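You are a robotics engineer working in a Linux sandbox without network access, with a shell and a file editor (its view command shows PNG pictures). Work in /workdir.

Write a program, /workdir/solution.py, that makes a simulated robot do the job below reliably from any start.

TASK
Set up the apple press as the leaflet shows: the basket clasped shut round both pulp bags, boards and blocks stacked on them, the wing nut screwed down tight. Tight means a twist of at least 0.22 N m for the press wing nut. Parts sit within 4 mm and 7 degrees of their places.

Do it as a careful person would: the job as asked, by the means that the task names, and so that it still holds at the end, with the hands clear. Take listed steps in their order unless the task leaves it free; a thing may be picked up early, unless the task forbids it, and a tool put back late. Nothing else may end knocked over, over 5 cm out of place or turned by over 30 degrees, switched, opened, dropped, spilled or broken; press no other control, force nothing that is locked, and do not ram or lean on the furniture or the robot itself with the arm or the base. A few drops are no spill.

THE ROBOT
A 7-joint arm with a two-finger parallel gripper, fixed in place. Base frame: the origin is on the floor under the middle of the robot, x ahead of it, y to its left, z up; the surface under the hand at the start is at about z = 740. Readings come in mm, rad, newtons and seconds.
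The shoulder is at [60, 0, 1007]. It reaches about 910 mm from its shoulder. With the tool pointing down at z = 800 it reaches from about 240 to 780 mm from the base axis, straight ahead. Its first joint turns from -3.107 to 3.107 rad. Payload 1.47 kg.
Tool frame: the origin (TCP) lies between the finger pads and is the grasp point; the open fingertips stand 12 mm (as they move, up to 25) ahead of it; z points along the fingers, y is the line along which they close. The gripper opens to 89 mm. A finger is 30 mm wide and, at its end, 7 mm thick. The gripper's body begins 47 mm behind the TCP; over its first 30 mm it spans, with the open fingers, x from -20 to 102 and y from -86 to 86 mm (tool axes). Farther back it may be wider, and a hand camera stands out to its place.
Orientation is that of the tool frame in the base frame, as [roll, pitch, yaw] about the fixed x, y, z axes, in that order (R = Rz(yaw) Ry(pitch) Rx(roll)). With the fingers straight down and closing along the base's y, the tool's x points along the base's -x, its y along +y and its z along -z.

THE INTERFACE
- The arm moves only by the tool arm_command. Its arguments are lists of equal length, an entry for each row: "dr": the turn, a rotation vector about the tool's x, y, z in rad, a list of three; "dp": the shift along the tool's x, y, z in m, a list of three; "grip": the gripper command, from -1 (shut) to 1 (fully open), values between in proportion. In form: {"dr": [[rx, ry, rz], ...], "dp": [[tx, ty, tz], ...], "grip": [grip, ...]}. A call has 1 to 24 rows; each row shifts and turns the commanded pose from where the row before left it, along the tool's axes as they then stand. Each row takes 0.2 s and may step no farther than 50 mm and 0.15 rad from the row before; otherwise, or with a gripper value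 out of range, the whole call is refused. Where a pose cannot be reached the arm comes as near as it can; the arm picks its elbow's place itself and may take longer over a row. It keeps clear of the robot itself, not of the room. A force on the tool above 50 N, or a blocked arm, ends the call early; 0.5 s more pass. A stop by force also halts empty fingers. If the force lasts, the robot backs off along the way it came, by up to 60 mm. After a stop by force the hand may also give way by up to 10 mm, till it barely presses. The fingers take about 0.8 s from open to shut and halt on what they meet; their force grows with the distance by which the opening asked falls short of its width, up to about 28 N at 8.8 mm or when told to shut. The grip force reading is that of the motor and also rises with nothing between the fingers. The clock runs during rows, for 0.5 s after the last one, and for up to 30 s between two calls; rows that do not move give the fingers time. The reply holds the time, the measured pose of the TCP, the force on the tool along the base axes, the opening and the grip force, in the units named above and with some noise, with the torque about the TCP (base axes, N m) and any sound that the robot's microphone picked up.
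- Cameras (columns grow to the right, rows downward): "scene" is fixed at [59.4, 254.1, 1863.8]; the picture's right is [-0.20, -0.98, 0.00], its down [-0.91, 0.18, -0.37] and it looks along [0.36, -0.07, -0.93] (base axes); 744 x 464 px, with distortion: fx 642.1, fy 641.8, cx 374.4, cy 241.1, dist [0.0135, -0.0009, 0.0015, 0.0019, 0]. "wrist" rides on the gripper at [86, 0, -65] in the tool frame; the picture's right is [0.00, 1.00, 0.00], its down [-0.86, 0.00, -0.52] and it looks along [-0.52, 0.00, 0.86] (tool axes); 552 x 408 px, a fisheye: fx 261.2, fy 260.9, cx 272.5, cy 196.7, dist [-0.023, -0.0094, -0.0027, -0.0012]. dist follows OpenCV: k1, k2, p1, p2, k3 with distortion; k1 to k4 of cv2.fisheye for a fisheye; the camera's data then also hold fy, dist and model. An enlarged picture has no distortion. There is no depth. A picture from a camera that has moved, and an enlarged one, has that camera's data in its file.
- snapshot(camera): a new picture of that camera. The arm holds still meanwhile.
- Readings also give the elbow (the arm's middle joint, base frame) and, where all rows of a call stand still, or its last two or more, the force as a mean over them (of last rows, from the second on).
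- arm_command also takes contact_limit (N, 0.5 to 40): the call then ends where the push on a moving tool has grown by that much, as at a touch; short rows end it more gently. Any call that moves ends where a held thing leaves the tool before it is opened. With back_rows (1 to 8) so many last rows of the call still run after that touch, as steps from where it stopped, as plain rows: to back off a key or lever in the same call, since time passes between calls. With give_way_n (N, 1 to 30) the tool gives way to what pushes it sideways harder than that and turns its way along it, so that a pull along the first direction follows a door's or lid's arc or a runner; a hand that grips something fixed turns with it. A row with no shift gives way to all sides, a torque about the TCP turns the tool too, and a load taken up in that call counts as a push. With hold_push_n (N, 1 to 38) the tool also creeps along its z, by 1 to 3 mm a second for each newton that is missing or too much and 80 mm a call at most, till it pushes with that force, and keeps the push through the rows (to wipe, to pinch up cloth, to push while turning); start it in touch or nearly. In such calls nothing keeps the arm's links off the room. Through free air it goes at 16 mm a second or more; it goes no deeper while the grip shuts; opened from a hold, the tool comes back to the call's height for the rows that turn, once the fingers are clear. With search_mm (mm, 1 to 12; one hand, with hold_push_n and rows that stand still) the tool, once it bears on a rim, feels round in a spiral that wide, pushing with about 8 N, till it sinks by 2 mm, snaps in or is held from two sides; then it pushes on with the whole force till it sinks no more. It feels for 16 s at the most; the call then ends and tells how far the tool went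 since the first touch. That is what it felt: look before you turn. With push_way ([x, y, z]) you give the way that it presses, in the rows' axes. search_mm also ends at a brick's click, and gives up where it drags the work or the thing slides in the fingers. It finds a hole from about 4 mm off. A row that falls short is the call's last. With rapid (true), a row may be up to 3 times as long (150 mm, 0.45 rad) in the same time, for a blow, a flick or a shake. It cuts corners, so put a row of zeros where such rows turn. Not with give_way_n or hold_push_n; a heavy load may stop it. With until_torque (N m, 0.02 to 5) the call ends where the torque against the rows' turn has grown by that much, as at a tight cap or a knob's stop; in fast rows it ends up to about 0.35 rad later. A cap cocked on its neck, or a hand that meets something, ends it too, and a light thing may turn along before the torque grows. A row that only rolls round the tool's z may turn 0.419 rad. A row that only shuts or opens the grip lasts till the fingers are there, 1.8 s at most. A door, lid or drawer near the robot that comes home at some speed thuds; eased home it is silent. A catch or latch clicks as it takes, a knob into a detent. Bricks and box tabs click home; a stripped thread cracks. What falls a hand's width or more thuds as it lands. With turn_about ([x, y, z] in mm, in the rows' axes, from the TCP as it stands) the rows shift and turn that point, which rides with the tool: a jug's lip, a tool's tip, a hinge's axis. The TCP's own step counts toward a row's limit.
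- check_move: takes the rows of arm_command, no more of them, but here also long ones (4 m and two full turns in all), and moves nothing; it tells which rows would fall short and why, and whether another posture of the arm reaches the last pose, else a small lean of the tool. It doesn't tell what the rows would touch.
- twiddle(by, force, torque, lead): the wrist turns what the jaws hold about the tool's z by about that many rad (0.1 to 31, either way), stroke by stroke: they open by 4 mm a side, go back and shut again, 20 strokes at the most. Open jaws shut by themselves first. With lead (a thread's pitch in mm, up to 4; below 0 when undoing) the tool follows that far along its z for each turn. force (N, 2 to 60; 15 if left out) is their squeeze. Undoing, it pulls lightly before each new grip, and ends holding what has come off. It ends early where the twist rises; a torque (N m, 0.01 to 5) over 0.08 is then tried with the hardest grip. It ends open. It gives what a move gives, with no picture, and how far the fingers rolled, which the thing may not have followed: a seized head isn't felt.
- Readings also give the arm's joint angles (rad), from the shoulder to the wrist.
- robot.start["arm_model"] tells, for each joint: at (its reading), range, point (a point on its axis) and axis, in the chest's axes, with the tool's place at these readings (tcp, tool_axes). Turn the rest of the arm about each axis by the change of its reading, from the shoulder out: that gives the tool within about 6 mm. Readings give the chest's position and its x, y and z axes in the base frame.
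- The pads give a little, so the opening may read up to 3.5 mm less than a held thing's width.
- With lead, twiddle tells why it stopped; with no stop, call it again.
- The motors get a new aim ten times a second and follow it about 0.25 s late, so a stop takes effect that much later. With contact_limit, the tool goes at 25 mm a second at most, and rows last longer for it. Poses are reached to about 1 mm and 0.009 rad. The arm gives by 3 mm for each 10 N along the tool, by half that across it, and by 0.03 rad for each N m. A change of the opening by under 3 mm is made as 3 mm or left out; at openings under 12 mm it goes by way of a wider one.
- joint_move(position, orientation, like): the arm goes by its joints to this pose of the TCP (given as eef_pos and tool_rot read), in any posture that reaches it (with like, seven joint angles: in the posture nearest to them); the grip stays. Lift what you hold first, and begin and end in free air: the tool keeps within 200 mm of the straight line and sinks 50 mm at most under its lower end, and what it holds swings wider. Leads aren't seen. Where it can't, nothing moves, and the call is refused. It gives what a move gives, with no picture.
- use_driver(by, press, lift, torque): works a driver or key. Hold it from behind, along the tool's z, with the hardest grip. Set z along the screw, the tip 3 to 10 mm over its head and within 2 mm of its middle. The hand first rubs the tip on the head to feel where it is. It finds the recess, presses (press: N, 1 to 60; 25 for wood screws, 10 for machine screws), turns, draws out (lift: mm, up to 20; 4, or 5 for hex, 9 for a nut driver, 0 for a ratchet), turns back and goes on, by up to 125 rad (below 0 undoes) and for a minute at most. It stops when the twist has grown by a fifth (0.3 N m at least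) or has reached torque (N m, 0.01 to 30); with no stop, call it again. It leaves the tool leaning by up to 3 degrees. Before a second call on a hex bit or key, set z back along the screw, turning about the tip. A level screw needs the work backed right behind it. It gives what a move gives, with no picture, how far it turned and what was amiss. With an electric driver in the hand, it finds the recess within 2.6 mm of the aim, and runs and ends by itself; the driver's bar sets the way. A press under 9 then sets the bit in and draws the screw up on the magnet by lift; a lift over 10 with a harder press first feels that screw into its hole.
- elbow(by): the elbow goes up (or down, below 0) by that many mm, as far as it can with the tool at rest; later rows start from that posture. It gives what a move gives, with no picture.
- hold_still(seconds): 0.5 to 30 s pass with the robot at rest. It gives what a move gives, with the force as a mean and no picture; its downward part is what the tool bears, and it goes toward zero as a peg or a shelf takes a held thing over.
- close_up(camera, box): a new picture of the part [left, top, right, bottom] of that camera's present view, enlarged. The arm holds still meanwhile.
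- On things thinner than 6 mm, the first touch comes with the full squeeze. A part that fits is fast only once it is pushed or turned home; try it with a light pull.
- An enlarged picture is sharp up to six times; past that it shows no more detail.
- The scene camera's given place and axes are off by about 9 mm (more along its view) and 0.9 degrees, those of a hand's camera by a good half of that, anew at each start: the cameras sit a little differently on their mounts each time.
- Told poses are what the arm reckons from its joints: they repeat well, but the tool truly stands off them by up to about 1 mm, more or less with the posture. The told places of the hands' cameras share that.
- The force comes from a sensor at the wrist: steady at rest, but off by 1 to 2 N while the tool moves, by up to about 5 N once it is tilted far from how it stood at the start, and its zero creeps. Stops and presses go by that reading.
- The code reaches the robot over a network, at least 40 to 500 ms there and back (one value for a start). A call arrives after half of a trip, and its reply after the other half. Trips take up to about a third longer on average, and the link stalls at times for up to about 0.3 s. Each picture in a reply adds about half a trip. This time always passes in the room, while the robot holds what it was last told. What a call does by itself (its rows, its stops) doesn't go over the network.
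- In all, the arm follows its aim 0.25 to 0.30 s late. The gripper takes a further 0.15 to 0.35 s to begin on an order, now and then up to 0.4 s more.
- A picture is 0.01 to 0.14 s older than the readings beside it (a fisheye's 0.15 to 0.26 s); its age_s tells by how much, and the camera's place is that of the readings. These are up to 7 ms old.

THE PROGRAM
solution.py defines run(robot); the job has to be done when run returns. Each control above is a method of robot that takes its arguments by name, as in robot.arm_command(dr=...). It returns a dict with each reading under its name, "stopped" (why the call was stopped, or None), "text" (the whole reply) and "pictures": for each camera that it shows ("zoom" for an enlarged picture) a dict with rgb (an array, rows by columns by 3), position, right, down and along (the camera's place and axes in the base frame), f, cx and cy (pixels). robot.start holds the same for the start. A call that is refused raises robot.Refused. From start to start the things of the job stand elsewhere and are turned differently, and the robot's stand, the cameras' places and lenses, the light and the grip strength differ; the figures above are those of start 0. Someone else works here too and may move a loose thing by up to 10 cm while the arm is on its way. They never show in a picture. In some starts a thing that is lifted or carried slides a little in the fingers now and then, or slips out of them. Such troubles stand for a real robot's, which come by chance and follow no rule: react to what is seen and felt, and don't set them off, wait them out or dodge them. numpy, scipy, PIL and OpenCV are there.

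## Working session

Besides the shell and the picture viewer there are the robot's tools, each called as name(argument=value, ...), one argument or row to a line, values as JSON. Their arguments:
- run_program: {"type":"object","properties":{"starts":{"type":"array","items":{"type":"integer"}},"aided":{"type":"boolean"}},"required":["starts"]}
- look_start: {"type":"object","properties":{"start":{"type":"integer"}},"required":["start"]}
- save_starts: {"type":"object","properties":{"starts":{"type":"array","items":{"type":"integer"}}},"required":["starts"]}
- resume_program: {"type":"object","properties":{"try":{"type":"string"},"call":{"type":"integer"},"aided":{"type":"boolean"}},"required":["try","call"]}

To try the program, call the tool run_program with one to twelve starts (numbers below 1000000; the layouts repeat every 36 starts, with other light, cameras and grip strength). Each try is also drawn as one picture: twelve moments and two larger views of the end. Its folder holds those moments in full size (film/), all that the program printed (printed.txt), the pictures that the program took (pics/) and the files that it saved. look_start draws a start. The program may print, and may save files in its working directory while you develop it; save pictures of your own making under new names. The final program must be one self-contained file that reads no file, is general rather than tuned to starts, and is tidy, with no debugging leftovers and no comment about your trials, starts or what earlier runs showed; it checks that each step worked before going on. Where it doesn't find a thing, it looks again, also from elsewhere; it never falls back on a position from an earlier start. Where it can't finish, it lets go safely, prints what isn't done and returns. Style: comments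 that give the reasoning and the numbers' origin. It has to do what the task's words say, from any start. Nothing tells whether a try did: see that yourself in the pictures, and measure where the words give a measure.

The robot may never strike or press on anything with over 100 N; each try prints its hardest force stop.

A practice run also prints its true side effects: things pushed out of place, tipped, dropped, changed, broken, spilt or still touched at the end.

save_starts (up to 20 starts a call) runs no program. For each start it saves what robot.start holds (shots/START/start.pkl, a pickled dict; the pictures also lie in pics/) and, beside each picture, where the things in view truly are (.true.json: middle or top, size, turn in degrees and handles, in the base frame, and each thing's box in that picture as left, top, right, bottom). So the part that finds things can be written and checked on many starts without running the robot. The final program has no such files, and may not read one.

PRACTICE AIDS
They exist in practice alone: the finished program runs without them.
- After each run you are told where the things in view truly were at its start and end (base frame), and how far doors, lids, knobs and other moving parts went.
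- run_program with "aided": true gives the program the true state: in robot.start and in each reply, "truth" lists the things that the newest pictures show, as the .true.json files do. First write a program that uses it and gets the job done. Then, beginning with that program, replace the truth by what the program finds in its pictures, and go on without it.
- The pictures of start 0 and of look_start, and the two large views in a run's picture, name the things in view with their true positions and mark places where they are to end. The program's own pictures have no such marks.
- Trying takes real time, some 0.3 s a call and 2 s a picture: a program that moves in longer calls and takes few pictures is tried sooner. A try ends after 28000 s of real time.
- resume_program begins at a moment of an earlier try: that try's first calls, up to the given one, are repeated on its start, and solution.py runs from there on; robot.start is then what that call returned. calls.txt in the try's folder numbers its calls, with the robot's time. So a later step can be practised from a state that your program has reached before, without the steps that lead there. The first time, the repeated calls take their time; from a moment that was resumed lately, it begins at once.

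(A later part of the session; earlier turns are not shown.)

```bash
cd /workdir && cat src/f_find.py src/b_parts.py
```

```text
from e_eyes import *  # build: drop


# ---------------------------------------------------------------- finding things

MATERIAL = dict(pan=IRON, basket=WOOD, bag=WOOD, holder=WOOD, board=WOOD, nut=IRON, plate=BLACK, block=WOOD, clasp=STEEL)
CELL = 2.5


class Thing:
    """Something on the table. A clasp knows the holder that it stands in, and a part of the press its seat."""

    def __init__(self, kind, T, holder=None):
        self.kind, self.shape, self.T, self.holder, self.seat = kind, SHAPE[kind], T, holder, None

    @property
    def middle(self):
        return apply(self.T, self.shape.middle)

    @property
    def bulk(self):
        return BULK[self.kind], self.T

    def hides(self, eye, other):
        """The share of another thing that lies behind this one, seen from eye."""
        back = inv(self.T)
        return BULK[self.kind].hides(apply(back, eye), apply(back @ other.T, other.shape.probes[::5])).mean()


def slices(shape, rest):
    """(height, mask) for cuts through a resting shape, near its top and foot if it is tall, round its middle."""
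    corners, middle = apply(rest, shape.corners), apply(rest, shape.middle)
    half = int(norm((corners - middle)[:, :2], axis=1).max() / CELL) + 5
    grid = np.mgrid[-half:half + 1, -half:half + 1].reshape(2, -1).T * CELL + middle[:2]
    heights = np.arange(corners[:, 2].min() + 1, corners[:, 2].max(), 2.0)
    masks = np.zeros((len(heights), len(grid)), np.float32)
    for mask, height in zip(masks, heights):
        points = apply(inv(rest), level(grid, height))
        for faces in shape.faces:
            mask[(points @ faces[:, :3].T + faces[:, 3]).max(1) < 0] = 1
    broad = np.flatnonzero(masks.sum(1) > 0.6 * masks.sum(1).max())
    ends = (broad[0], broad[-1]) if broad[-1] - broad[0] > 12 else (broad[-1],)
    return [(heights[k], masks[k].reshape(2 * half + 1, -1)) for k in ends]


class Chart:
    """What several views agree to lie over each cell of a patch of the table, at any height."""

    def __init__(self, views, table, low, high):
        self.views, self.table, self.low, self.high = views, table, np.array(low, float), high
        self.size = tuple(((np.array(high) - low) / CELL).astype(int))
        self.grid = np.indices(self.size).reshape(2, -1).T * CELL + self.low
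        self.layers, self.region = {}, np.ones(self.size, bool)
        self.clear = [np.ones(view.rgb.shape[:2], bool) for view in views]

    def table_top(self):
        """The cells of the largest bare area, with the gaps that things on it leave filled in."""
        bare = cv2.morphologyEx((self.layer(0)[..., BARE] > 0.6).astype(np.uint8), cv2.MORPH_OPEN, np.ones((7, 7)))
        _, labels, stats, _ = cv2.connectedComponentsWithStats(bare)
        top = np.pad(labels == 1 + stats[1:, cv2.CC_STAT_AREA].argmax(), 50)
        # A closing by 110 mm spans the pan.
        grown = cv2.distanceTransform((~top).astype(np.uint8), cv2.DIST_L2, 5) < 110 / CELL
        return (cv2.distanceTransform(grown.astype(np.uint8), cv2.DIST_L2, 5) > 105 / CELL)[50:-50, 50:-50]

    def leave_out(self, press, stands):
        """Leaves out what the press hides, and what lies under or behind the stands, where print mimics parts."""
        self.region &= (norm(self.grid - press[0].T[:2, 3], axis=1) > 75).reshape(self.size)
        for (view, clear), part in itertools.product(zip(self.views, self.clear), press):
            clear &= view.silhouette(part.bulk[0].solids, inv(view.T) @ part.T) == 0
        for stand in stands:
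            local = apply(inv(stand.T), level(self.grid, self.table))[:, :2]
            behind = local[:, 1] > 0 if inv(stand.T)[1, 3] < 0 else local[:, 1] < 194
            self.region &= ~(behind & (np.abs(local[:, 0]) < 230)).reshape(self.size)

    def layer(self, height):
        """The materials at that height over the table; steep, near views count most, since they see tops."""
        height = 5 * round(height / 5)
        if height not in self.layers:
            total, weights = 0, 1e-3
            for view, clear in zip(self.views, self.clear):
                points = level(self.grid, self.table + height)
                pixels = view.pixels(apply(inv(view.T), points))
                steep = (view.T[2, 3] - points[:, 2]) / norm(points - view.T[:3, 3], axis=1)
                column, row = np.rint(pixels).astype(int).clip(0, np.array(view.rgb.shape[1::-1]) - 1).T
                weight = (view.holds(pixels) * clear[row, column] * steep ** 6).reshape(*self.size, 1).astype(np.float32)
                total = total + weight * view.materials[row, column].reshape(*self.size, -1)
                weights = weights + weight
            self.layers[height] = total / weights
        return self.layers[height]

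    def candidates(self, kind, rest, count):
        """The best poses for a kind of thing: its material inside its outline, and not round it."""
        shape = BULK[kind]
        cuts, yaws = slices(shape, rest), range(0, 360, 8)
        scores = np.zeros((len(yaws), *self.size), np.float32)
        for height, inside in cuts:
            ring = cv2.dilate(inside, cv2.getStructuringElement(cv2.MORPH_ELLIPSE, (7, 7))) - inside
            pattern = (inside / inside.sum() - 0.8 * ring / ring.sum()) / len(cuts)
            layer = self.layer(height)[..., MATERIAL[kind]].copy()
            for score, yaw in zip(scores, yaws):
                turned = cv2.warpAffine(pattern, cv2.getRotationMatrix2D((len(pattern) // 2,) * 2, yaw, 1), pattern.shape)
                score += cv2.filter2D(layer, -1, turned, borderType=cv2.BORDER_CONSTANT)
        best, found = scores.max(0), []
        peaks = np.argwhere((best == cv2.dilate(best, np.ones((9, 9)))) & (best > 0.25) & self.region)
        for i, j in sorted(peaks.tolist(), key=lambda peak: -best[peak[0], peak[1]])[:count]:
            turned = flat(0, 0, self.table, rad(yaws[scores[:, i, j].argmax()])) @ rest
            place = self.low + CELL * np.array([i, j]) - apply(turned, shape.middle)[:2]
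            found.append(shifted(turned, (*place, 0)))
        return found


def contrast(thing, views, known):
    """The share of a thing's unhidden silhouette that shows its material, less the share of a rim round it."""
    sums, whole = np.zeros((2, 2)), 1
    for view in views:
        inside = view.silhouette(thing.bulk[0].solids, inv(view.T) @ thing.T)
        whole = max(whole, (inside > view.covered).sum())
        width = 2 * int(np.ceil(6 * view.f / norm(thing.middle - view.T[:3, 3]))) + 1
        rim = cv2.dilate(inside, np.ones((width, width))) - cv2.dilate(inside, np.ones((3, 3)))
        for other in known:
            apart = norm(other.middle - thing.middle) - other.shape.radius
            in_front = apart < 350 and other.hides(view.T[:3, 3], thing)
            if in_front or apart < 180:
                covered = view.silhouette(other.bulk[0].solids, inv(view.T) @ other.T) > 0
                rim[covered] = 0
                if in_front:
                    inside[covered] = 0
        for total, mask in zip(sums, (inside, rim)):
            values = view.materials[mask > view.covered, MATERIAL[thing.kind]]
            total += values.sum(), len(values)
    # A small remnant proves nothing, so it counts as if half a silhouette had been looked at.
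    return sums[0, 0] / max(sums[0, 1], whole / 2) - sums[1, 0] / (sums[1, 1] + 1)


def rate(thing, views, known, **play):
    """Settles a thing on the edges in the views and tells how well it matches: over 1 if true, under 0.8 if not."""
    thing.T, fit = settle(views, thing.shape, thing.T, [other.bulk for other in known], **play)
    thing.why = contrast(thing, views, known), fit.support  # build: drop
    return contrast(thing, views, known) + 0.7 * fit.support


def steepest(views, place, count):
    """The views that show a place most nearly from above."""
    showing = [view for view in views if view.holds(view.pixels(apply(inv(view.T), [place])))[0]]
    return sorted(showing, key=lambda view: norm(view.T[:2, 3] - place[:2]))[:count]


def crowded(thing, others, depth):
    """Whether a thing would lie that deep in one of the others."""
    return (any(norm(thing.middle - other.middle) < 15 for other in others)
            or clearance(thing.shape, thing.T, [(other.shape, other.T) for other in others]) < -depth)


def pick_out(chart, wanted, known):
    """Things whose colour and edges both match and that lie clear of the known ones and of each other.

    wanted holds (kind, how many, the poses in which it may rest) triples.
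    """
    rated = []
    for kind, count, rests in wanted:
        for T in [T for rest in rests for T in chart.candidates(kind, rest, 20)]:
            thing = Thing(kind, T)
            views = steepest(chart.views, thing.middle, 3)
            if views and not crowded(thing, known, 8) and contrast(thing, views, known) > 0.25:
                rated.append((rate(thing, views, known), thing))
    found, left = [], {kind: count for kind, count, _ in wanted}
    for rating, thing in sorted(rated, key=lambda entry: -entry[0]):
        if not crowded(thing, known + found, 3):
            LOG("  found" if left[thing.kind] and rating > 0.8 else "  passed", thing.kind, thing.middle, f"{np.degrees(yaw_of(thing.T)):.0f} lean {np.degrees(lean_of(thing.T)):.0f}", np.array(thing.why) * 100, round(rating, 2)) if rating > 0.65 else 0  # build: drop
            if left[thing.kind] and rating > 0.8:
                left[thing.kind] -= 1
                found.append(thing)
    return found


def line_maps(view, blur):
    """For eight directions, how much more the edges near each pixel run that way than any other."""
    dx, dy = (cv2.Sobel(view.tones, cv2.CV_32F, *order) / 8 for order in ((1, 0), (0, 1)))
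    doubled = cv2.GaussianBlur(np.dstack([(dx * dx - dy * dy).sum(2), 2 * (dx * dy).sum(2)]), (0, 0), 1.5)
    size = norm(doubled, axis=2)
    # Saturating low lets the faint rim of a foot plate count as much as print.
    strength = size / (size + 0.01 ** 2) * view.holds(np.indices(size.shape)[::-1].reshape(2, -1).T, 8).reshape(size.shape)
    angle = np.arctan2(doubled[..., 1], doubled[..., 0])
    maps = np.array([strength * np.maximum(0, -np.cos(angle - k * np.pi / 4)) ** 4 for k in range(8)], np.float32)
    return np.array([cv2.GaussianBlur(one, (0, 0), blur) for one in maps - maps.mean(0)])


def line_scores(views, maps, places, table):
    """For each (x, y, yaw) of a stand, how well the rims of its board and foot run along edges of the pictures."""
    rims = np.array([[(-210, 0, 2), (-210, 150, 264), (210, 150, 264), (210, 0, 2), (-210, 0, 2)],
                     [(-210, 0, 2), (-210, 194, 2), (210, 194, 2), (210, 0, 2), (-210, 0, 2)]], float)
    runs = np.diff(rims, axis=1).reshape(-1, 3)
    points = np.concatenate([rims[:, :-1].reshape(-1, 3) + share * runs for share in np.arange(0.1, 1, 0.16)])
    along = np.tile(runs / 200, (6, 1))
    cos, sin = np.cos(places[:, 2:]), np.sin(places[:, 2:])
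    ends = [np.dstack([p[:, 0] * cos - p[:, 1] * sin + places[:, :1], p[:, 0] * sin + p[:, 1] * cos + places[:, 1:2],
                       p[:, 2] + table + 0 * cos]).reshape(-1, 3) for p in (points, points + along)]
    total = 0
    for view, lines in zip(views, maps):
        first, second = (view.pixels(apply(inv(view.T), end)) for end in ends)
        direction = np.rint(np.arctan2(*(second - first).T[::-1]) * 8 / np.pi).astype(int) % 8
        column, row = first.astype(int).clip(0, np.array(lines.shape[:0:-1]) - 1).T
        total = total + lines[direction, row, column] * view.holds(first)
    return total.reshape(len(places), -1).mean(1)


def find_stands(chart, views):
    """The two leaflet stands, which have the table's colour and so are found by their long edges alone."""
    shape, chance, found = SHAPE["stand"], np.random.default_rng(0), []
    spots = chart.grid.reshape(*chart.size, 2)[::10, ::10][chart.region[::10, ::10]]
    spots = spots[norm(spots, axis=1) > 600]
    maps = {blur: [line_maps(view, blur) for view in views] for blur in (6, 4, 2.5, 1.5)}
    for _ in range(2):
        places = np.array([(*spot - apply(flat(0, 0, 0, yaw), shape.middle)[:2], yaw)
                           for spot in spots for yaw in rad(np.arange(0, 360, 6))])
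        for blur, spread, keep in ((6, 0, 600), (4, 12, 300), (2.5, 6, 100), (1.5, 3, 16)):
            if spread:
                places = np.repeat(places, 20, axis=0)
                places += chance.normal(size=places.shape) * spread * np.array([1, 1, 0.005])
            scores = np.concatenate([line_scores(views, maps[blur], batch, chart.table)
                                     for batch in np.array_split(places, len(places) // 2000 + 1)])
            places = places[np.argsort(-scores)]
            # One survivor per neighbourhood keeps the candidates diverse.
            places = places[np.sort(np.unique(np.round(places / (50, 50, 0.25)), axis=0, return_index=True)[1])[:keep]]
        T, fit = max((settle(views, shape, flat(x, y, chart.table, yaw), slide=4, twist=1.5) for x, y, yaw in places),
                     key=lambda entry: entry[1].support * np.sqrt(entry[1].count))
        LOG("  stand", T[:3, 3], f"{np.degrees(yaw_of(T)):.0f} {fit.support:.2f} {fit.count:.0f}")  # build: drop
        found.append(Thing("stand", T))
        # Two stands cannot overlap, and searching beside the first keeps it from crowding out the second.
        spots = spots[norm(spots - found[0].middle[:2], axis=1) > 380]
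    return found


def turn_of_keys(views, T):
    """The pan's pose turned so that its keys lie where the views show least of the red floor."""
    keys = level(np.c_[np.r_[-72:-51:3, 54:73:3], np.zeros(14)], FLOOR)

    def redness(U):
        pixels = [view.pixels(apply(inv(view.T) @ U, keys)) for view in views]
        return np.mean([view.tones[row, column, :2].sum() for view, some in zip(views, pixels)
                        for column, row in some[view.holds(some)].astype(int)])

    return min((T @ flat(0, 0, 0, yaw) for yaw in rad(np.arange(-90, 90, 0.5))), key=redness)
from a_geometry import *  # build: drop


# ---------------------------------------------------------------- the press and the hand (mm, measured)
# Each part's frame lies in its underside. Basket halves, bags and boards have it on the axis of their
# arc, which bulges toward +y. The pan has it on the table under the spindle, x along the black keys.

FLOOR, SPINDLE_TOP, EYE_X = 42.0, 215.0, 72.0
HEIGHT = dict(basket=94.0, clasp=50.0, bag=88.0, board=14.0, block=20.0, plate=16.0, nut=24.0)


def sector(inner, outer, first, last, low, high):
    return prism(np.r_[arc(outer, first, last, 2), arc(inner, first, last, 1)], low, high)


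def half_moon(r, chord):
    first = np.degrees(np.arcsin(chord / r))
    return arc(r, first, 180 - first, 24)


def ball(r, at):
    rings = [level(arc(r * np.cos(a), n=16)[1:], r * np.sin(a)) for a in rad(np.linspace(-80, 80, 9))]
    return np.concatenate(rings)[:, [2, 0, 1]] + at


def make_pan():
    spindle = np.r_[disc(6.1, FLOOR, 212.7, 24), level(arc(4.5, n=24)[1:], SPINDLE_TOP)]
    keys = [(key, DARK) for key in mirrored(box(50, 74.1, -1.8, 1.8, FLOOR, 42.6), 0)]
    bowl = np.r_[level(arc(88.6, n=96)[1:], 37.8), level(arc(91.1, n=96)[1:], 56.4)]
    ribs = [level(np.r_[arc(71.5, a - 18, a + 18, 8), arc(67, a + 18, a - 18, 8), arc(71.5, a - 18, n=0)], 46.6)
            for a in range(30, 360, 60)]
    return Shape([(spindle, PLAIN), *keys], [level(arc(88, n=96), 56.4), *ribs], [(bowl, RED)])


def make_basket():
    staves = [sector(55, 62, middle - 8.85, middle + 8.85, 0, 94) for middle in 90 + 20.4 * np.arange(-3.5, 4)]
    ends = mirrored(box(49.3, 62.8, 2, 6.6, 0, 94), 0)
    eyes = mirrored(disc(6.25, 68.5, 82, 20, (EYE_X, 6.4)), 0)
    mouths = mirrored(level(arc(4.4, n=20, at=(EYE_X, 6.4)), 82), 0)
    shape = Shape([(wood, WARM) for wood in staves + ends] + [(eye, RED) for eye in eyes], mouths, step=2.0)
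    # The staves' outer edges run too close to the hoops to be told from them.
    shape.drawn &= (norm(shape.points[:, :2], axis=1) < 61.2) | (shape.points[:, 1] < 5) | (np.abs(shape.points[:, 0]) > 64)
    return shape


def make_clasp():
    """Two prongs under a head that is 5 mm thick, though its rounded edges show as if it were 3."""
    prongs = mirrored(np.r_[disc(2.2, 1.6, 25, 12, (0, 7)), disc(1, -0.4, 0, 12, (0, 7))], 1)
    return Shape([(steel, PLAIN) for steel in [box(-1.5, 1.5, -10, 10, 25, 49.5), *prongs]], step=1.0)


def make_bag():
    """A half cylinder rounded by 6 mm at its corners and 4 mm at its ends, so that only its outline shows."""
    rings = []
    for bend in rad([0, 30, 60, 90]):
        inset, short = 4 * (1 - np.cos(bend)), 4 * (1 - np.sin(bend))
        outline = np.r_[arc(51.8 - inset, 20, 160, 18), arc(6 - inset, 185, 270, 3, (-43, 15.5)),
                        arc(6 - inset, -90, -5, 3, (43, 15.5))]
        rings.append(prism(outline, 2 + short, 88.5 - short))
    return Shape([(np.concatenate(rings), WARM)])


def make_nut():
    arms = mirrored(disc(4.5, 15, 44, 16)[:, [2, 0, 1]] + (0, 0, 14), 0)
    knobs = mirrored(ball(7.6, (48.2, 0, 14.5)), 0)
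    return Shape([(iron, RED) for iron in [disc(15.8, 0, 24, 40), *arms, *knobs]],
                 [level(arc(6.2, n=32), 24)], step=1.5)


def upright(yz, x0, x1):
    return prism(np.array(yz, float), x0, x1)[:, [2, 0, 1]]


def make_stand(pad=0.0):
    """A leaflet's stand: a board that leans back by 30 degrees over a foot plate, on two gussets."""
    board = upright([(-pad / 2, 2), (151 - pad, 264 + pad / 2), (154 + pad, 262.5 + pad / 2), (3.5 + pad, 2)],
                    -210 - pad, 210 + pad)
    gussets = mirrored(upright([(3.5, 2), (183, 2), (123 + pad, 210)], 126 - pad / 2, 128 + pad / 2), 0)
    return Shape([(card, PLAIN) for card in [board, box(-210, 210, 0, 193, 0, 2), *gussets]], step=6)


SHAPE = dict(
    pan=make_pan(), basket=make_basket(), clasp=make_clasp(), bag=make_bag(), nut=make_nut(), stand=make_stand(),
    # Boards and blocks have rounded edges, so that their outlines lie 1 mm under their tops.
    board=Shape([(prism(half_moon(53.2, 7.7), 0, 13), BROWN)]),
    block=Shape([(box(-42, 42, -12, 12, 0, 19), WARM)]),
    plate=Shape([(disc(37, 0, 5, 64), DARK), (disc(13.8, 5, 16, 32), DARK)], [level(arc(6.6, n=24), 16)], step=1.5),
    holder=Shape([(box(-50, 50, -22, 22, 0, 24), WARM)]),
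)
# What things block. For the pan it is the bowl, the spout, which may be on either side, and the spindle;
# flat parts fit under it, between its legs. The stands are measured from afar, and their tops only to 10 mm.
BULK = SHAPE | dict(
    pan=Shape([(disc(91, 36, 57), RED), (box(-8, 8, -122, 122, 24, 50), RED), (disc(6.1, 57, SPINDLE_TOP, 12), PLAIN)]),
    stand=make_stand(pad=12))


def fingertip(gap):
    """How far the fingertips stand ahead of the TCP: they swing on 55 mm links as the jaws close."""
    return np.sqrt(55.0 ** 2 - (gap / 2 - 9) ** 2) - 29.9


def blade(half, r, end, near, far):
    """A layer of a finger with rounded corners, in a frame at the fingertip on the pad's face."""
    outline = np.r_[arc(r, 0, 90, 3, (half - r, end - r)), arc(r, 90, 180, 3, (r - half, end - r)),
                    [[-half, -38.2], [half, -38.2]]]
    return prism(outline, near, far)[:, [0, 2, 1]]


FINGER = [blade(15, 4.3, -1.15, 0, 2), blade(15.1, 3.6, 0.2, 2, 6.9), box(-6.9, 6.9, 6.9, 13.9, -45, -11)]


def jaws(gap):
    """Corners of the fingers' layers, and of rough blocks for their links and the palm, in the tool frame."""
    tip = np.array([0, gap / 2, fingertip(gap)])
    links = np.r_[box(-13, 13, 4, 15, -48, -30) + tip, box(-13, 13, 8, 26, -50, -45),
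                  box(-7, 7, 30, 48.5, -76, -68) + tip]
    return ([side for layer in FINGER for side in mirrored(layer + tip, 1)],
            [*mirrored(links, 1), box(-22, 25, -50, 50, -125, -47)])


@functools.cache
def hand(gap):
    """The whole hand with camera and wrist, at an opening in whole mm."""
    fingers, palm = jaws(gap)
    behind = [box(20, 105, -16, 16, -95, -47), box(-56, -30, -25, 25, -118, -78), disc(50, -290, -125, 12)]
    return Shape([(layer, DARK) for layer in fingers], fillers=palm + behind, step=3.0)
```

```bash
cd /workdir && cat src/d_arm.py src/e_eyes.py
```

```text
from b_parts import *  # build: drop
from c_vision import *  # build: drop


# ---------------------------------------------------------------- the arm

FULL_GAP = 88.8


def pointing(yaw, tilt=0.0):
    """A tool orientation with the camera's side toward yaw and the fingers tilted that way from straight down."""
    return (pose(turn=(0, 0, yaw)) @ pose(turn=(np.pi, 0, 0)) @ pose(turn=(0, tilt, 0)))[:3, :3]


def heading(T):
    """The yaw and tilt of a tool pose."""
    yaw = np.arctan2(T[0, 1], -T[1, 1])
    return yaw, np.arctan2(T[:2, 2] @ (np.cos(yaw), np.sin(yaw)), -T[2, 2])


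class Reach:
    """Inverse kinematics from the robot's own description of its joints."""

    def __init__(self, start):
        model = start["arm_model"]
        chest = pose(start["chest position"], np.array(start["chest axes"]).T)
        self.at, self.range = np.array(model["at"]), np.array(model["range"])
        self.point, self.axis = apply(chest, model["point"]), np.array(model["axis"]) @ chest[:3, :3].T
        self.axis /= norm(self.axis, axis=1)[:, None]
        self.tool = chest @ pose(model["tcp"], Rotation.from_matrix(np.array(model["tool_axes"]).T).as_matrix())
        self.shoulder = self.point[0]

    def bearing(self, place):
        return np.arctan2(place[1] - self.shoulder[1], place[0] - self.shoulder[0])

    def _forward(self, joints):
        T, axes, points = np.eye(4), [], []
        turns = Rotation.from_rotvec(self.axis * (joints - self.at)[:, None]).as_matrix()
        for point, axis, turn in zip(self.point, self.axis, turns):
            axes.append(T[:3, :3] @ axis)
            points.append(apply(T, point))
            T = T @ pose(point - turn @ point, turn)
        T = T @ self.tool
        # Places are scaled by 300 mm, the arm's link length, to weigh as much as turns.
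        return T, np.r_[np.cross(axes, T[:3, 3] - np.array(points)).T / 300, np.array(axes).T]

    def slack(self, T):
        """How much of the arm's length is left: the wrist lies 247 mm behind the TCP and 76 mm aside,
        and upper arm and forearm stretch to 649 mm."""
        way = T[:3, 3] - 247 * T[:3, 2] - self.shoulder
        ahead = way @ T[:3, 2]
        return 649 - np.hypot(ahead, norm(way - ahead * T[:3, 2]) - 76)

    def joints(self, T, margin=0.12):
        """The elbow-up posture that reaches T with every joint that far inside its range, or None."""
        if self.slack(T) < 8:
            return None
        bearing = self.bearing(T[:3, 3] - 247 * T[:3, 2])
        joints = np.array([bearing, 0.2, 0, 1.7, 0, 1.4, wrap(bearing - heading(T)[0])])
        for _ in range(40):
            now, slopes = self._forward(joints)
            miss = np.r_[(T[:3, 3] - now[:3, 3]) / 300, turn_of(T @ inv(now))]
            if norm(miss) < 0.002:
                inside = (joints > self.range[:, 0] + margin) & (joints < self.range[:, 1] - margin)
                return joints if inside.all() else None
            # Leaving the upper arm's roll at 0 keeps the elbow straight above the line to the wrist.
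            slopes[:, 2] = 0
            step = slopes.T @ np.linalg.solve(slopes @ slopes.T + 1e-3 * np.eye(6), miss)
            joints += step * min(1, 0.5 / np.abs(step).max())
        return None


class Arm:
    """Moves the tool to poses in the base frame and keeps the latest readings.

    Rows count from the commanded pose, while the joints land on steps of about 1 mm and 0.009 rad.
    So the commanded pose is kept as aim; counting from the measured one would add two such errors.
    """

    def __init__(self, robot):
        self.robot, self.reach = robot, Reach(robot.start)
        self.grip = 1.0
        self._read(robot.start)
        self.aim = self.T

    def _read(self, reply):
        self.T = pose(reply["eef_pos"], Rotation.from_euler("xyz", reply["tool_rot"]).as_matrix())
        self.gap, self.joints = reply["finger_gap"], np.array(reply["joint angles"])
        self.force, self.torque = np.array(reply.get("mean force", reply["ft_force"])), np.array(reply["ft_torque"])
        # A row that falls short ends its call too, and later rows would count from the wrong pose.
        self.stopped = reply["stopped"] or next((key for key in reply if key.startswith("out of reach")), None)
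        LOG("   ", reply["time"], self.T[:3, 3], "F", self.force, "T", self.torque * 100, "gap", self.gap, "q3,7", self.joints[[2, 6]], (self.stopped or "")[:80], {k: v for k, v in reply.items() if k not in KNOWN and not k.startswith("stopped")} or "")  # build: drop
        return self.stopped

    def _arrived(self, aim):
        """Keeps aim as the commanded pose, unless the tool was stopped or has been led elsewhere."""
        off = inv(aim) @ self.T
        astray = norm(off[:3, 3]) > 2 or norm(turn_of(off)) > 0.02
        self.aim = self.T if self.stopped or astray else aim

    def rows(self, moves, **options):
        """Runs rows, each a pose relative to the one before; returns why they were stopped, or None."""
        for k in range(0, len(moves), 24):
            some = moves[k:k + 24]
            self._read(self.robot.arm_command(dr=[turn_of(move).tolist() for move in some],
                                              dp=[(move[:3, 3] / 1000).tolist() for move in some],
                                              grip=[self.grip] * len(some), **options))
            self._arrived(functools.reduce(np.matmul, some, self.aim))
            if self.stopped:
                break
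        return self.stopped

    def go(self, *goals, step=30.0, turn=0.12, rest=1, **options):
        """Goes straight through the poses, at most step mm and turn rad a row, then rests for some rows."""
        path = [self.aim]
        for goal in goals:
            here = path[-1]
            count = int(max(norm(goal[:3, 3] - here[:3, 3]) / step, norm(turn_of(inv(here) @ goal)) / turn)) + 1
            path += [between(here, goal, (k + 1) / count) for k in range(count)]
        return self.rows([inv(a) @ b for a, b in zip(path, path[1:])] + [np.eye(4)] * rest, **options)

    def move(self, by, **options):
        return self.go(shifted(self.aim, by), **options)

    def rest(self, seconds=0.5):
        self._read(self.robot.hold_still(seconds=seconds))

    def jaws(self, gap):
        """Opens to gap mm; 0 grips with full force. Returns the opening reached."""
        self.grip = float(np.clip(2 * gap / FULL_GAP - 1, -1, 1))
        self.rows([np.eye(4)] * 3)
        return self.gap

    def swing(self, T):
        """Goes by the joints to T in the elbow-up posture; returns whether it could."""
        joints = self.reach.joints(T, 0.02)
        if joints is None:
            return False
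        angles = Rotation.from_matrix(T[:3, :3]).as_euler("xyz")
        try:
            self._read(self.robot.joint_move(position=T[:3, 3].tolist(), orientation=angles.tolist(), like=joints.tolist()))
        except self.robot.Refused as refusal:  # build: plain
            LOG("refused", refusal)  # build: drop
            return False
        self._arrived(T)
        return not self.stopped
from d_arm import *  # build: drop


# ---------------------------------------------------------------- the hand camera

WOOD, IRON, BLACK, STEEL, BARE = range(5)
TABLE = 740.0


def ramp(value, none, full):
    return np.clip((value - none) / (full - none), 0, 1)


def table_colour(views, like=None):
    """The usual tones of the table round the spots under the camera, of all that shows there in a colour like that."""
    tones = []
    for view in views:
        around = np.mgrid[-240:241:10, -240:241:10].reshape(2, -1).T + view.T[:2, 3]
        pixels = view.pixels(apply(inv(view.T), level(around[norm(around, axis=1) > 330], TABLE)))
        column, row = pixels[view.holds(pixels)].astype(int).T
        tones.append(view.tones[row, column])
    tones = np.concatenate(tones)
    if like is None:
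        # The table is less red than the floor beside it and than nearly all things on it.
        like = np.median(tones[tones[:, 1] < np.percentile(tones[:, 1], 40)], axis=0)
    tones = tones[norm(tones[:, 1:] - like[1:], axis=1) < 0.15]
    return np.median(tones, axis=0) if len(tones) > 100 else like


def materials(view):
    """Per pixel, how far it looks like each material, judged against the bare table's tones."""
    light, red, blue = np.moveaxis(view.tones - view.bare, 2, 0)
    # In these units bags are 0.4 warmer than the table and wood 0.5 to 1; red paint is 0.8 redder or
    # more and the boards 0.5; the plate is 0.8 darker and, unlike a shadow, 0.35 cooler.
    warm, iron = red - blue, ramp(red, 0.55, 0.8)
    cool = ramp(warm, -0.08, -0.22)
    return np.dstack([ramp(warm, 0.12, 0.3) * (1 - iron), iron, ramp(light, -0.3, -0.55) * cool,
                      np.maximum(cool, ramp(light, 0.2, 0.35) * (warm < 0.15)) * (light > -0.4),
                      ramp(np.abs(warm + 0.04), 0.3, 0.2)]).astype(np.float32)


def term(view, shape, place, screens=()):
    """A Fit term from poses in the base frame: place(x) for the shape, (shape, pose) pairs for the screens."""
    back = inv(view.T)
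    return view, shape, lambda x: back @ place(x), [(other, back @ U) for other, U in screens]


def settle(views, shape, T, others=(), slide=4.0, twist=5.0, widely=False):
    """Fits a thing that rests on a level support, within about slide mm and twist degrees: (pose, Fit)."""
    pivot = apply(T, shape.middle)

    def moved(x):
        return nudged(T, pivot, (x[0], x[1], 0), (0, 0, rad(x[2])))

    task = ([term(view, shape, moved, others) for view in views], [slide, slide, twist],
            2.5 * max(slide, rad(twist) * shape.radius / 2))
    fit = fit_widely(*task, 3) if widely else Fit(*task)
    return moved(fit.x), fit


class Eyes:
    """Takes pictures with the hand camera and learns how it truly sits on its mount."""

    def __init__(self, robot, arm):
        self.robot, self.arm = robot, arm
        self.mount = inv(arm.T) @ View(robot.start["pictures"]["wrist"]).told
        self.nudge, self.bare, self.fingers = np.eye(4), None, []
        self.first = self._view(robot.start["pictures"]["wrist"])
        self.bare = table_colour([self.first])

    def _view(self, picture):
        view = View(picture)
        # The told places of camera and TCP differ by about 1 mm, and it is the TCP's that moves go by.
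        view.tool, view.gap = pose(self.arm.T[:3, 3], (view.told @ inv(self.mount))[:3, :3]), self.arm.gap
        view.told = view.tool @ self.mount
        view.number = KEEP({**picture, 'arm': self.arm.T}, view.gap)  # build: drop
        return self.frame(view)

    def frame(self, view):
        """Gives a view its true camera pose as far as known, a mask of what the hand covers, and its materials."""
        fingers, palm = jaws(view.gap)
        view.T = view.told @ self.nudge
        view.covered = cv2.dilate(view.silhouette(fingers + palm, inv(self.mount @ self.nudge)), np.ones((7, 7)))
        view.bare = self.bare if view.fisheye is None else table_colour([view], self.bare)
        view.materials = materials(view)
        return view

    def look(self):
        return self._view(self.robot.snapshot(camera="wrist")["pictures"]["wrist"])

    def zoom(self, points):
        """An enlarged picture of points in the base frame, with a border of 12 fisheye pixels."""
        size = np.array(self.first.rgb.shape[1::-1])
        pixels = self.first.pixels(apply(inv(self.arm.T @ self.mount @ self.nudge), points)).clip(0, size)
        # Nothing shows below the palm's edge.
        palm = self.first.pixels(apply(inv(self.mount @ self.nudge), [(25, 0, -47)]))[0, 1]
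        pixels[:, 1] = np.minimum(pixels[:, 1], palm)
        # Enlarging is sharp up to six times, that is down to a box of 92 pixels.
        half = np.clip(np.ptp(pixels, axis=0).max() / 2 + 12, 46, 180)
        middle = ((pixels.min(0) + pixels.max(0)) / 2).clip(half, size - half)
        return self._view(self.robot.close_up(camera="wrist", box=np.r_[middle - half, middle + half].astype(int).tolist())
                          ["pictures"]["zoom"])

    def facing(self, target, yaw, tilt, distance):
        """The tool pose that has the target in the middle of the picture, that far from the camera."""
        R = pointing(yaw, tilt)
        return pose(target - R @ apply(self.mount, (0, 0, distance)), R)

    def _finger_terms(self, nudge):
        return [(view, shape, lambda x: inv(self.mount @ nudge(x)), ()) for view, shape in self.fingers]

    def calibrate_on_fingers(self):
        """Finds the camera's place on the hand from the fingers at three openings."""
        for gap in (16, 44, FULL_GAP):
            fingers, palm = jaws(self.arm.jaws(gap))
            view = self.zoom(apply(self.arm.T, np.concatenate(fingers)))
            view.covered[:] = 0
            self.fingers.append((view, Shape([(layer, DARK) for layer in fingers], fillers=palm, step=1.5)))
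        # The mount is off by about 5 mm and half a degree; along the view it may be several times that.
        starts = [pose((0, 0, z)) for z in (-21, -14, -7, 0, 7, 14, 21)]
        fits = [Fit(self._finger_terms(lambda x: start @ pose(x[:3], x[3:])), [4, 4, 4, 0.006, 0.006, 0.006], 12)
                for start in starts]
        start, fit = max(zip(starts, fits), key=lambda entry: entry[1].support)
        self.nudge = start @ pose(fit.x[:3], fit.x[3:])
        LOG("fingers", self.nudge[:3, 3], turn_of(self.nudge) * 200, f"{fit.support:.2f}")  # build: drop

    def calibrate_on_pan(self, views, T, fine):
        """Finds the camera's turn from views of the pan, whose height is known; returns its pose and the Fit.

        The focal length may be off by up to 1 %, which acts like a stretch along the line of sight.
        Turning and stretching about the fingertips leaves what they have shown untouched.
        """
        nudge, pivot = self.nudge, apply(inv(self.mount @ self.nudge), 20 * UP)

        def turned(x):
            return nudge @ pose(pivot + x[:3], x[3:6]) @ np.diag([1, 1, 1 + x[6], 1]) @ pose(-pivot)

        def moved(x):
            return shifted(T, (*x[7:9], 0)) @ flat(0, 0, 0, x[9])

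        terms = [(view, SHAPE["pan"], lambda x, view=view: inv(view.told @ turned(x)) @ moved(x), ()) for view in views]
        if fine:
            fit = Fit(terms + self._finger_terms(turned), [0.2, 0.2, 0.5, 0.003, 0.003, 0.003, 0.003, 1, 1, 0.012], 3)
        else:
            # The fingers tell least about the camera's nod, so the search starts from three of those.
            fit = max((Fit(terms, [0.01, 0.01, 0.01, 0.008, 0.008, 0.004, 0.005, 5, 5, 0.001], 15, nod * np.eye(10)[3])
                       for nod in (-0.015, 0, 0.015)), key=lambda fit: fit.support)
        self.nudge = turned(fit.x)
        for view in views:
            self.frame(view)
        LOG("pan", self.nudge[:3, 3], turn_of(self.nudge) * 200, f"f {norm(self.nudge[:3, 2]) * 100 - 100:.2f}", moved(fit.x)[:3, 3], f"{np.degrees(yaw_of(moved(fit.x))):.1f} {fit.support:.2f}")  # build: drop
        return moved(fit.x), fit
```

```bash
cd /workdir && cat src/a_geometry.py src/c_vision.py
```

```text
import collections
import contextlib
import copy
import functools
import itertools

import numpy as np
import cv2
from scipy.spatial import ConvexHull, KDTree
from scipy.spatial.transform import Rotation

inv = np.linalg.inv
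norm = np.linalg.norm
rad = np.radians
UP = np.array([0.0, 0.0, 1.0])


# ---------------------------------------------------------------- poses (4 x 4, mm)

def pose(place=(0, 0, 0), turn=(0, 0, 0)):
    """A pose from a place and either a rotation vector or a rotation matrix."""
    T = np.eye(4)
    T[:3, :3] = turn if np.ndim(turn) == 2 else Rotation.from_rotvec(turn).as_matrix()
    T[:3, 3] = place
    return T


def flat(x, y, z, yaw=0.0):
    return pose((x, y, z), (0, 0, yaw))


def apply(T, points):
    return np.asarray(points, float) @ T[:3, :3].T + T[:3, 3]


def shifted(T, by):
    return pose(by) @ T


def turn_of(T):
    return Rotation.from_matrix(T[:3, :3]).as_rotvec()


def yaw_of(T):
    return np.arctan2(T[1, 0], T[0, 0])


def lean_of(T):
    return np.arccos(np.clip(T[2, 2], -1, 1))


def wrap(angle):
    return (angle + np.pi) % (2 * np.pi) - np.pi


def nudged(T, pivot, shift, turn):
    """T turned about a pivot and shifted, both in the frame that T is given in."""
    return pose(pivot + shift, turn) @ shifted(T, -pivot)


def between(A, B, share):
    """The pose that share of the way from A to B, straight and turning evenly."""
    turned = A[:3, :3] @ pose(turn=share * turn_of(inv(A) @ B))[:3, :3]
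    return pose(A[:3, 3] + share * (B[:3, 3] - A[:3, 3]), turned)


# ---------------------------------------------------------------- shapes

def arc(r, first=0, last=360, n=48, at=(0, 0)):
    a = rad(np.linspace(first, last, n + 1))
    return np.c_[r * np.cos(a), r * np.sin(a)] + at


def level(xy, z):
    return np.c_[xy, np.full(len(xy), float(z))]


def prism(xy, low, high):
    return np.r_[level(xy, low), level(xy, high)]


def disc(r, low, high, n=32, at=(0, 0)):
    return prism(arc(r, n=n, at=at)[1:], low, high)


def box(x0, x1, y0, y1, low, high):
    return prism(np.array([[x0, y0], [x1, y0], [x1, y1], [x0, y1]], float), low, high)


def mirrored(points, axis):
    """The points and their mirror image."""
    return [points, points * (1 - 2 * np.eye(3)[axis])]


# How the materials differ from the table in the logarithms of brightness, redness and blueness (measured).
PLAIN, WARM, BROWN, RED, DARK = np.array([[0, 0, 0], [-0.1, 0.3, -0.3], [-0.35, 0.5, -0.4], [-0.6, 1.2, 0.1], [-1.1, 0, 0.2]])


class Shape:
    """A thing as convex solids, with points along their edges for matching and for clearances.

    solids are (corners, tone) pairs; shells are alike but hide nothing; wires are extra lines such as
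    the mouth of a hole; fillers hide and collide but are too rough to match against a picture.
    """

    def __init__(self, solids, wires=(), shells=(), fillers=(), step=2.5):
        self.faces, lines = [], []
        bodies = [*solids, *[(corners, None) for corners in fillers], *shells]
        for k, (corners, tone) in enumerate(bodies):
            hull = ConvexHull(corners)
            if k < len(solids) + len(fillers):
                self.faces.append(np.unique(hull.equations.round(5), axis=0))
            for f, (triangle, beside) in enumerate(zip(hull.simplices, hull.neighbors)):
                for j in range(3):
                    n1, n2 = hull.equations[f, :3], hull.equations[beside[j], :3]
                    if beside[j] > f and n1 @ n2 < 0.99999:
                        lines.append([*corners[triangle[j - 1]], *corners[triangle[j - 2]], *n1, *n2,
                                      *(PLAIN if tone is None else tone), k, tone is not None])
        for wire in wires:
            lines += [[*a, *b, *np.zeros(9), -1, True] for a, b in zip(wire[:-1], wire[1:])]
        lines = np.array(lines)
        run = lines[:, 3:6] - lines[:, :3]
        length = norm(run, axis=1)
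        count = np.maximum(1, np.round(length / step)).astype(int)
        line = np.repeat(np.arange(len(lines)), count)
        share = np.concatenate([(np.arange(n) + 0.5) / n for n in count])
        self.points = lines[line, :3] + run[line] * share[:, None]
        self.along = (run / length[:, None])[line]
        self.weight = (length / count / step)[line]
        self.side1, self.side2, self.tone = lines[line, 6:9], lines[line, 9:12], lines[line, 12:15]
        self.owner, self.drawn = lines[line, 15].astype(int), lines[line, 16] > 0
        self.crease = (self.side1 * self.side2).sum(1) < 0.75
        self.solids = [corners for corners, _ in bodies]
        self.corners = np.concatenate(self.solids)
        self.middle = (self.corners.min(0) + self.corners.max(0)) / 2
        self.radius = norm(self.corners - self.middle, axis=1).max()
        self.low = np.array([corners.min(0) for corners, _ in bodies[:len(self.faces)]])
        self.high = np.array([corners.max(0) for corners, _ in bodies[:len(self.faces)]])
        # One point per 4 mm cell is enough for clearances.
        outline = np.r_[self.corners, self.points]
        self.probes = outline[np.unique(np.round(outline / 4), axis=0, return_index=True)[1]]

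    def skin(self):
        """Points all over the solids' faces, about 8 mm apart."""
        points = []
        for corners in self.solids:
            for a, b, c in corners[ConvexHull(corners).simplices]:
                n = int(max(norm(b - a), norm(c - a), norm(c - b)) / 8) + 1
                i, j = np.tril_indices(n + 1)
                points.append(a + np.outer(i - j, b - a) / n + np.outer(j, c - a) / n)
        points = np.concatenate(points)
        return points[np.unique(np.round(points / (7, 7, 4)), axis=0, return_index=True)[1]]

    def hides(self, eye, points, owner=None):
        """Which of the points lie behind one of the solids, seen from eye (all in the shape's frame)."""
        ray = points - eye
        short_of = 1 - 0.4 / norm(ray, axis=1)
        hidden = np.zeros(len(points), bool)
        for k, faces in enumerate(self.faces):
            rate = ray @ faces[:, :3].T
            meet = -(faces[:, :3] @ eye + faces[:, 3] + 0.05) / np.where(np.abs(rate) < 1e-9, 1e-9, rate)
            enter, leave = np.where(rate < 0, meet, 0).max(1), np.where(rate >= 0, meet, 1).min(1)
            hit = enter < np.minimum(leave, short_of)
            hidden |= hit if owner is None else hit & (owner != k)
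        return hidden

    def visible(self, eye):
        """The edge points seen from eye, and which of them lie on an outline."""
        towards = eye - self.points
        front1, front2 = (towards * self.side1).sum(1) > 0, (towards * self.side2).sum(1) > 0
        outline = front1 != front2
        seen = np.flatnonzero(self.drawn & (outline | (self.crease & front1) | (self.owner < 0)))
        seen = seen[~self.hides(eye, self.points[seen], self.owner[seen])]
        return seen, outline[seen]

    def distance(self, points, limit):
        """The least distance of the points from the solids, up to limit; below 0 inside."""
        reach = max(limit, 0)
        for axis in (2, 0, 1):
            points = points[(points[:, axis] > self.low[:, axis].min() - reach)
                            & (points[:, axis] < self.high[:, axis].max() + reach)]
        if len(points):
            close = ((points.max(0) > self.low - reach) & (points.min(0) < self.high + reach)).all(1)
            for k in np.flatnonzero(close):
                near = points[((points > self.low[k] - reach) & (points < self.high[k] + reach)).all(1)]
                if len(near):
                    limit = min(limit, (near @ self.faces[k][:, :3].T + self.faces[k][:, 3]).max(1).min())
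        return limit


def clearance(shape, T, others, limit=15.0):
    """The gap between a shape at T and the nearest of others, a list of (shape, pose), up to limit."""
    for other, U in others:
        relative = inv(U) @ T
        if norm(apply(relative, shape.middle) - other.middle) < shape.radius + other.radius + limit:
            limit = other.distance(apply(relative, shape.probes), limit)
            limit = shape.distance(apply(inv(relative), other.probes), limit)
    return limit


np.set_printoptions(suppress=True, linewidth=220, precision=1)  # build: drop
KNOWN = {'stopped','time','eef_pos','tool_rot','ft_force','ft_torque','finger_gap','grip_force','joint angles','elbow','chest position','chest axes','text','pictures','truth','mean force',"joints allow a turn about the tool's z of", 'arm_model'}  # build: drop
def LOG(*a): print(*a, file=open("log.txt", "a"))  # build: drop
STATE = dict(n=-1, truth=None)  # build: drop
def KEEP(p, gap): import pickle; pickle.dump({**p, 'gap': gap, 'truth': STATE['truth']}, open("pics.pks", "ab")); STATE['n'] += 1; return STATE['n']  # build: drop
def TRUE(job, thing, view): import probe; probe.compare(job, thing, view)  # build: drop
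def HOOK(name, *a): import probe; getattr(probe, "on_" + name, lambda *a: 0)(*a)  # build: drop
from a_geometry import *  # build: drop


# ---------------------------------------------------------------- pictures and model fitting

class View:
    """A picture of the hand camera with its lens and the camera pose that the robot told."""

    def __init__(self, picture):
        self.rgb = picture["rgb"]
        axes = np.array([picture["right"], picture["down"], picture["along"]]).T
        self.told = pose(picture["position"], Rotation.from_matrix(axes).as_matrix())
        self.f, self.fy = picture["f"], picture.get("fy", picture["f"])
        self.centre = np.array([picture["cx"], picture["cy"]])
        self.fisheye = picture["dist"] if picture.get("model") == "fisheye" else None
        self.covered = np.zeros(self.rgb.shape[:2], np.uint8)
        # Logarithms make edges equally strong in light and shade; the offset tames grain in the dark.
        log = np.log(cv2.GaussianBlur(self.rgb.astype(np.float32), (0, 0), 0.8) + 12)
        self.tones = np.dstack([log.mean(2), 2 * (log[..., 0] - log[..., 1]), 2 * (log[..., 2] - log[..., 1])])
        self.grain = np.median(norm(self.tones[::4, 2:] - self.tones[::4, :-2], axis=2)) / 2

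    def pixels(self, points):
        """Where points, given in the camera's frame, show in the picture."""
        if self.fisheye is None:
            scale = 1 / np.maximum(points[:, 2], 1e-3)
        else:
            r = np.maximum(np.hypot(points[:, 0], points[:, 1]), 1e-9)
            angle = np.arctan2(r, points[:, 2])
            bent = np.minimum(angle, 1.3) ** 2
            scale = angle * (1 + bent * np.polyval(self.fisheye[::-1], bent)) / r
        return points[:, :2] * scale[:, None] * (self.f, self.fy) + self.centre

    def holds(self, pixels, margin=4):
        """Which pixels lie in the picture and are not covered by the hand."""
        height, width = self.rgb.shape[:2]
        inside = ((pixels > margin) & (pixels < np.array([width, height]) - 1 - margin)).all(1)
        if self.fisheye is not None:
            # The fisheye's image circle ends a little over 1 rad off its axis.
            inside &= norm(pixels - self.centre, axis=1) < self.f
        column, row = pixels[inside].astype(int).T
        inside[inside] = self.covered[row, column] == 0
        return inside

    def silhouette(self, solids, T):
        """A mask of convex solids, given by their corners, at T in the camera's frame."""
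        mask = np.zeros(self.rgb.shape[:2], np.uint8)
        shares = np.linspace(0, 1, 12)[:, None, None, None]
        for corners in solids:
            if len(corners) <= 24:
                # Long edges bend in the fisheye or pass behind the camera, so points along them count too.
                corners = (shares * corners[:, None] + (1 - shares) * corners).reshape(-1, 3)
            points = apply(T, corners)
            pixels = self.pixels(points[points[:, 2] > 2]).clip(-4000, 4000)
            if len(pixels):
                cv2.fillConvexPoly(mask, cv2.convexHull(np.round(pixels).astype(np.int32)), 1)
        return mask


class Edges:
    """A shape's visible edge points in one view, and the picture's edge strength across each of them.

    T is the shape's pose in the camera's frame; screens are (shape, pose) pairs that may hide it;
    reach is how far to each side of an edge the picture is read, in mm.
    """

    def __init__(self, view, shape, T, screens, reach):
        seen, outline = shape.visible(inv(T)[:3, 3])
        at = apply(T, shape.points[seen])
        self.view = view
        pixels = view.pixels(at)
        along = view.pixels(apply(T, shape.points[seen] + 0.1 * shape.along[seen])) - pixels
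        scale = view.f / norm(at, axis=1)
        stretch = norm(along, axis=1) / (0.1 * scale)
        keep = view.holds(pixels) & (stretch > 0.2)
        for screen, U in screens:
            keep[keep] = ~screen.hides(inv(U)[:3, 3], apply(inv(U), at[keep]))
        seen, outline, self.pixels, self.scale = seen[keep], outline[keep], pixels[keep], scale[keep]
        self.seen = seen
        # An edge counts by its length in the picture, and less still if it runs toward the camera.
        self.points, self.weight = shape.points[seen], shape.weight[seen] * self.scale * np.minimum(stretch[keep], 1) ** 2
        if not len(seen):
            return
        along = along[keep] / norm(along[keep], axis=1)[:, None]
        across = np.c_[-along[:, 1], along[:, 0]]
        outward = view.pixels(apply(T, self.points + 0.1 * (shape.side1 + shape.side2)[seen])) - self.pixels
        self.across = across * np.where((outward * across).sum(1) < 0, -1, 1)[:, None]
        self.span = int(np.ceil(max(3, reach * np.median(self.scale))))
        offsets = np.arange(-self.span - 2, self.span + 3)
        spots = self.pixels[:, None] + offsets[None, :, None] * self.across[:, None]
        left, middle, right = (cv2.remap(view.tones, (spots + aside * along[:, None]).astype(np.float32), None,
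                                         cv2.INTER_LINEAR, borderMode=cv2.BORDER_REPLICATE) for aside in (-2, 0, 2))
        profile = (left + middle + right) / 3
        drop = (profile[:, :-2] - profile[:, 2:]) / 2
        size = norm(drop, axis=2) + 1e-6
        # An edge of the picture that crosses the line also changes along it; at 27 degrees it counts half.
        askew = norm(left - right, axis=2)[:, 2:-2] / 4
        # An outline counts less where the step from the outside does not lead toward its material's colour.
        tone = shape.tone[seen, None]
        toward = (view.bare + tone - profile[:, 4:]) * (outline[:, None, None] & tone.any(2, keepdims=True))
        toward /= np.maximum(norm(toward, axis=2, keepdims=True), 0.35)
        agree = (drop[:, 1:-1] * toward).sum(2) / size[:, 1:-1]
        trust = np.clip(0.8 - 0.3 * norm(toward, axis=2) + agree, 0.1, 1)
        before, size, after = size[:, :-2], size[:, 1:-1], size[:, 2:]
        # Saturating at a few times the grain keeps one strong edge from outweighing many faint ones.
        self.strength = ((size >= before) & (size > after)) * trust * size ** 2 / (size ** 2 + (2 * askew) ** 2 + (2.5 * view.grain) ** 2)
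        self.size = size
        self.offset = offsets[2:-2] + np.clip(0.5 * (before - after) / np.minimum(before - 2 * size + after, -1e-9), -0.5, 0.5)

    def shifts(self, T):
        """How many pixels outward each point lies with the shape at T instead."""
        return ((self.view.pixels(apply(T, self.points)) - self.pixels) * self.across).sum(1)

    def nearest(self, width):
        """Offset in pixels and strength of the best edge within about width mm of each point."""
        width = np.maximum(width * self.scale, 1.0)[:, None]
        pull = self.strength * self.size ** 0.25 * np.exp(-0.5 * (self.offset / width) ** 2)
        best = np.arange(len(pull)), pull.argmax(1)
        return self.offset[best], self.strength[best]

    def support(self):
        """The weight of the points that lie on an edge of the picture, to half a millimetre or a pixel."""
        width = np.maximum(0.5 * self.scale, 1.0)[:, None]
        return self.weight @ (self.strength * np.exp(-0.5 * (self.offset / width) ** 2)).max(1)


def traced(view, shape, T, width):
    """A copy of a shape with the very edges that an enlarged picture shows within about width mm of it at T."""
    edges = Edges(view, shape, T, (), 3 * width)
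    offset, strength = edges.nearest(width)
    at = apply(T, edges.points)
    at[:, :2] += edges.across * (offset * at[:, 2] / view.f)[:, None]
    outline = copy.copy(shape)
    outline.points, outline.faces, outline.owner = shape.points.copy(), [], np.full(len(shape.points), -1)
    outline.points[edges.seen] = apply(inv(T), at)
    outline.drawn = np.isin(np.arange(len(shape.points)), edges.seen[strength > 0.3])
    return outline


class Fit:
    """Matches shapes to pictures by moving some parameters x, which are expected near 0.

    Each term is (view, shape, place, screens): place(x) is the shape's pose in that camera's frame.
    spread tells how far each parameter may be off; reach how far that may move an edge, in mm.
    A random search over the edge strengths picks the right edges, then least squares settles on them.
    """

    def __init__(self, terms, spread, reach, start=0.0):
        self.terms, self.spread = terms, np.asarray(spread, float)
        self.x = np.zeros(len(spread)) + start
        self.support, self.count = 0.0, 0.0
        self.error = self.spread.copy()
        for share in (1.0, 0.4) if reach > 3 else (1.0,):
            self._search(reach * share, share)
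        for width in (0.9, 0.6, 0.5):
            self._settle(width)
        found = [edges for edges, _ in self._read(1.5)]
        if found:
            self.count = sum(edges.weight.sum() for edges in found)
            self.support = sum(edges.support() for edges in found) / self.count

    def _read(self, reach):
        """Each term's edges and how they move, in pixels per spread of each parameter."""
        read = []
        for view, shape, place, screens in self.terms:
            edges = Edges(view, shape, place(self.x), screens, reach)
            if len(edges.points):
                slopes = [edges.shifts(place(self.x + 0.01 * step)) * 100 for step in np.diag(self.spread)]
                read.append((edges, np.array(slopes).T))
        return read

    def _search(self, reach, share):
        read = self._read(reach)
        if not read:
            return
        total = sum(edges.weight.sum() for edges, _ in read)
        chance = np.random.default_rng(0)
        size = len(self.x)
        best = np.zeros((1, size))
        for narrowing in (1, 0.6, 0.35, 0.2, 0.1):
            tries = np.r_[best, best[chance.integers(len(best), size=700)]
                          + share * narrowing * chance.normal(size=(700, size))]
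            score = -0.004 * ((tries + self.x / self.spread) ** 2).sum(1)
            for edges, slopes in read:
                blur = max(0.8, 0.2 * reach * narrowing * np.median(edges.scale))
                steps = np.arange(-edges.span, edges.span + 1)
                bell = np.exp(-0.5 * ((steps[:, None] - steps) / blur) ** 2).astype(np.float32)
                gain = np.pad(np.minimum(edges.strength.astype(np.float32) @ bell, 1), ((0, 0), (1, 1)))
                column = np.clip(np.rint(tries @ slopes.T).astype(int) + edges.span + 1, 0, 2 * edges.span + 2)
                score += gain[np.arange(len(gain)), column] @ edges.weight / total
            best = tries[np.argsort(-score)[:20]]
        self.x = self.x + best[0] * self.spread

    def _settle(self, width):
        slopes, misses, weights, widths = [], [], [], []
        for edges, slope in self._read(3 * width):
            offset, strength = edges.nearest(width)
            slopes.append(slope / edges.scale[:, None])
            misses.append(offset / edges.scale)
            weights.append(edges.weight * strength)
            widths.append(np.maximum(width, 1 / edges.scale))
        if not slopes:
            return
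        slopes, misses, weights, widths = map(np.concatenate, (slopes, misses, weights, widths))
        step = np.zeros(len(self.x))
        for _ in range(5):
            # Neighbouring points err alike, so each counts as a measurement good to only 0.7 mm.
            weight = weights / (1 + ((misses - slopes @ step) / widths) ** 2) ** 2 / 0.7 ** 2
            normal = slopes.T @ (slopes * weight[:, None]) + np.eye(len(step))
            step = np.linalg.solve(normal, slopes.T @ (weight * misses) - self.x / self.spread)
        self.x = self.x + step * self.spread
        self.error = np.sqrt(np.diag(inv(normal))) * self.spread


def fit_widely(terms, spread, reach, wider):
    """A Fit, or one with the spread wider by these factors where that matches clearly better."""
    near, far = Fit(terms, spread, reach), Fit(terms, np.multiply(spread, wider), 2.5 * reach)
    return far if far.support > near.support + 0.04 else near
```

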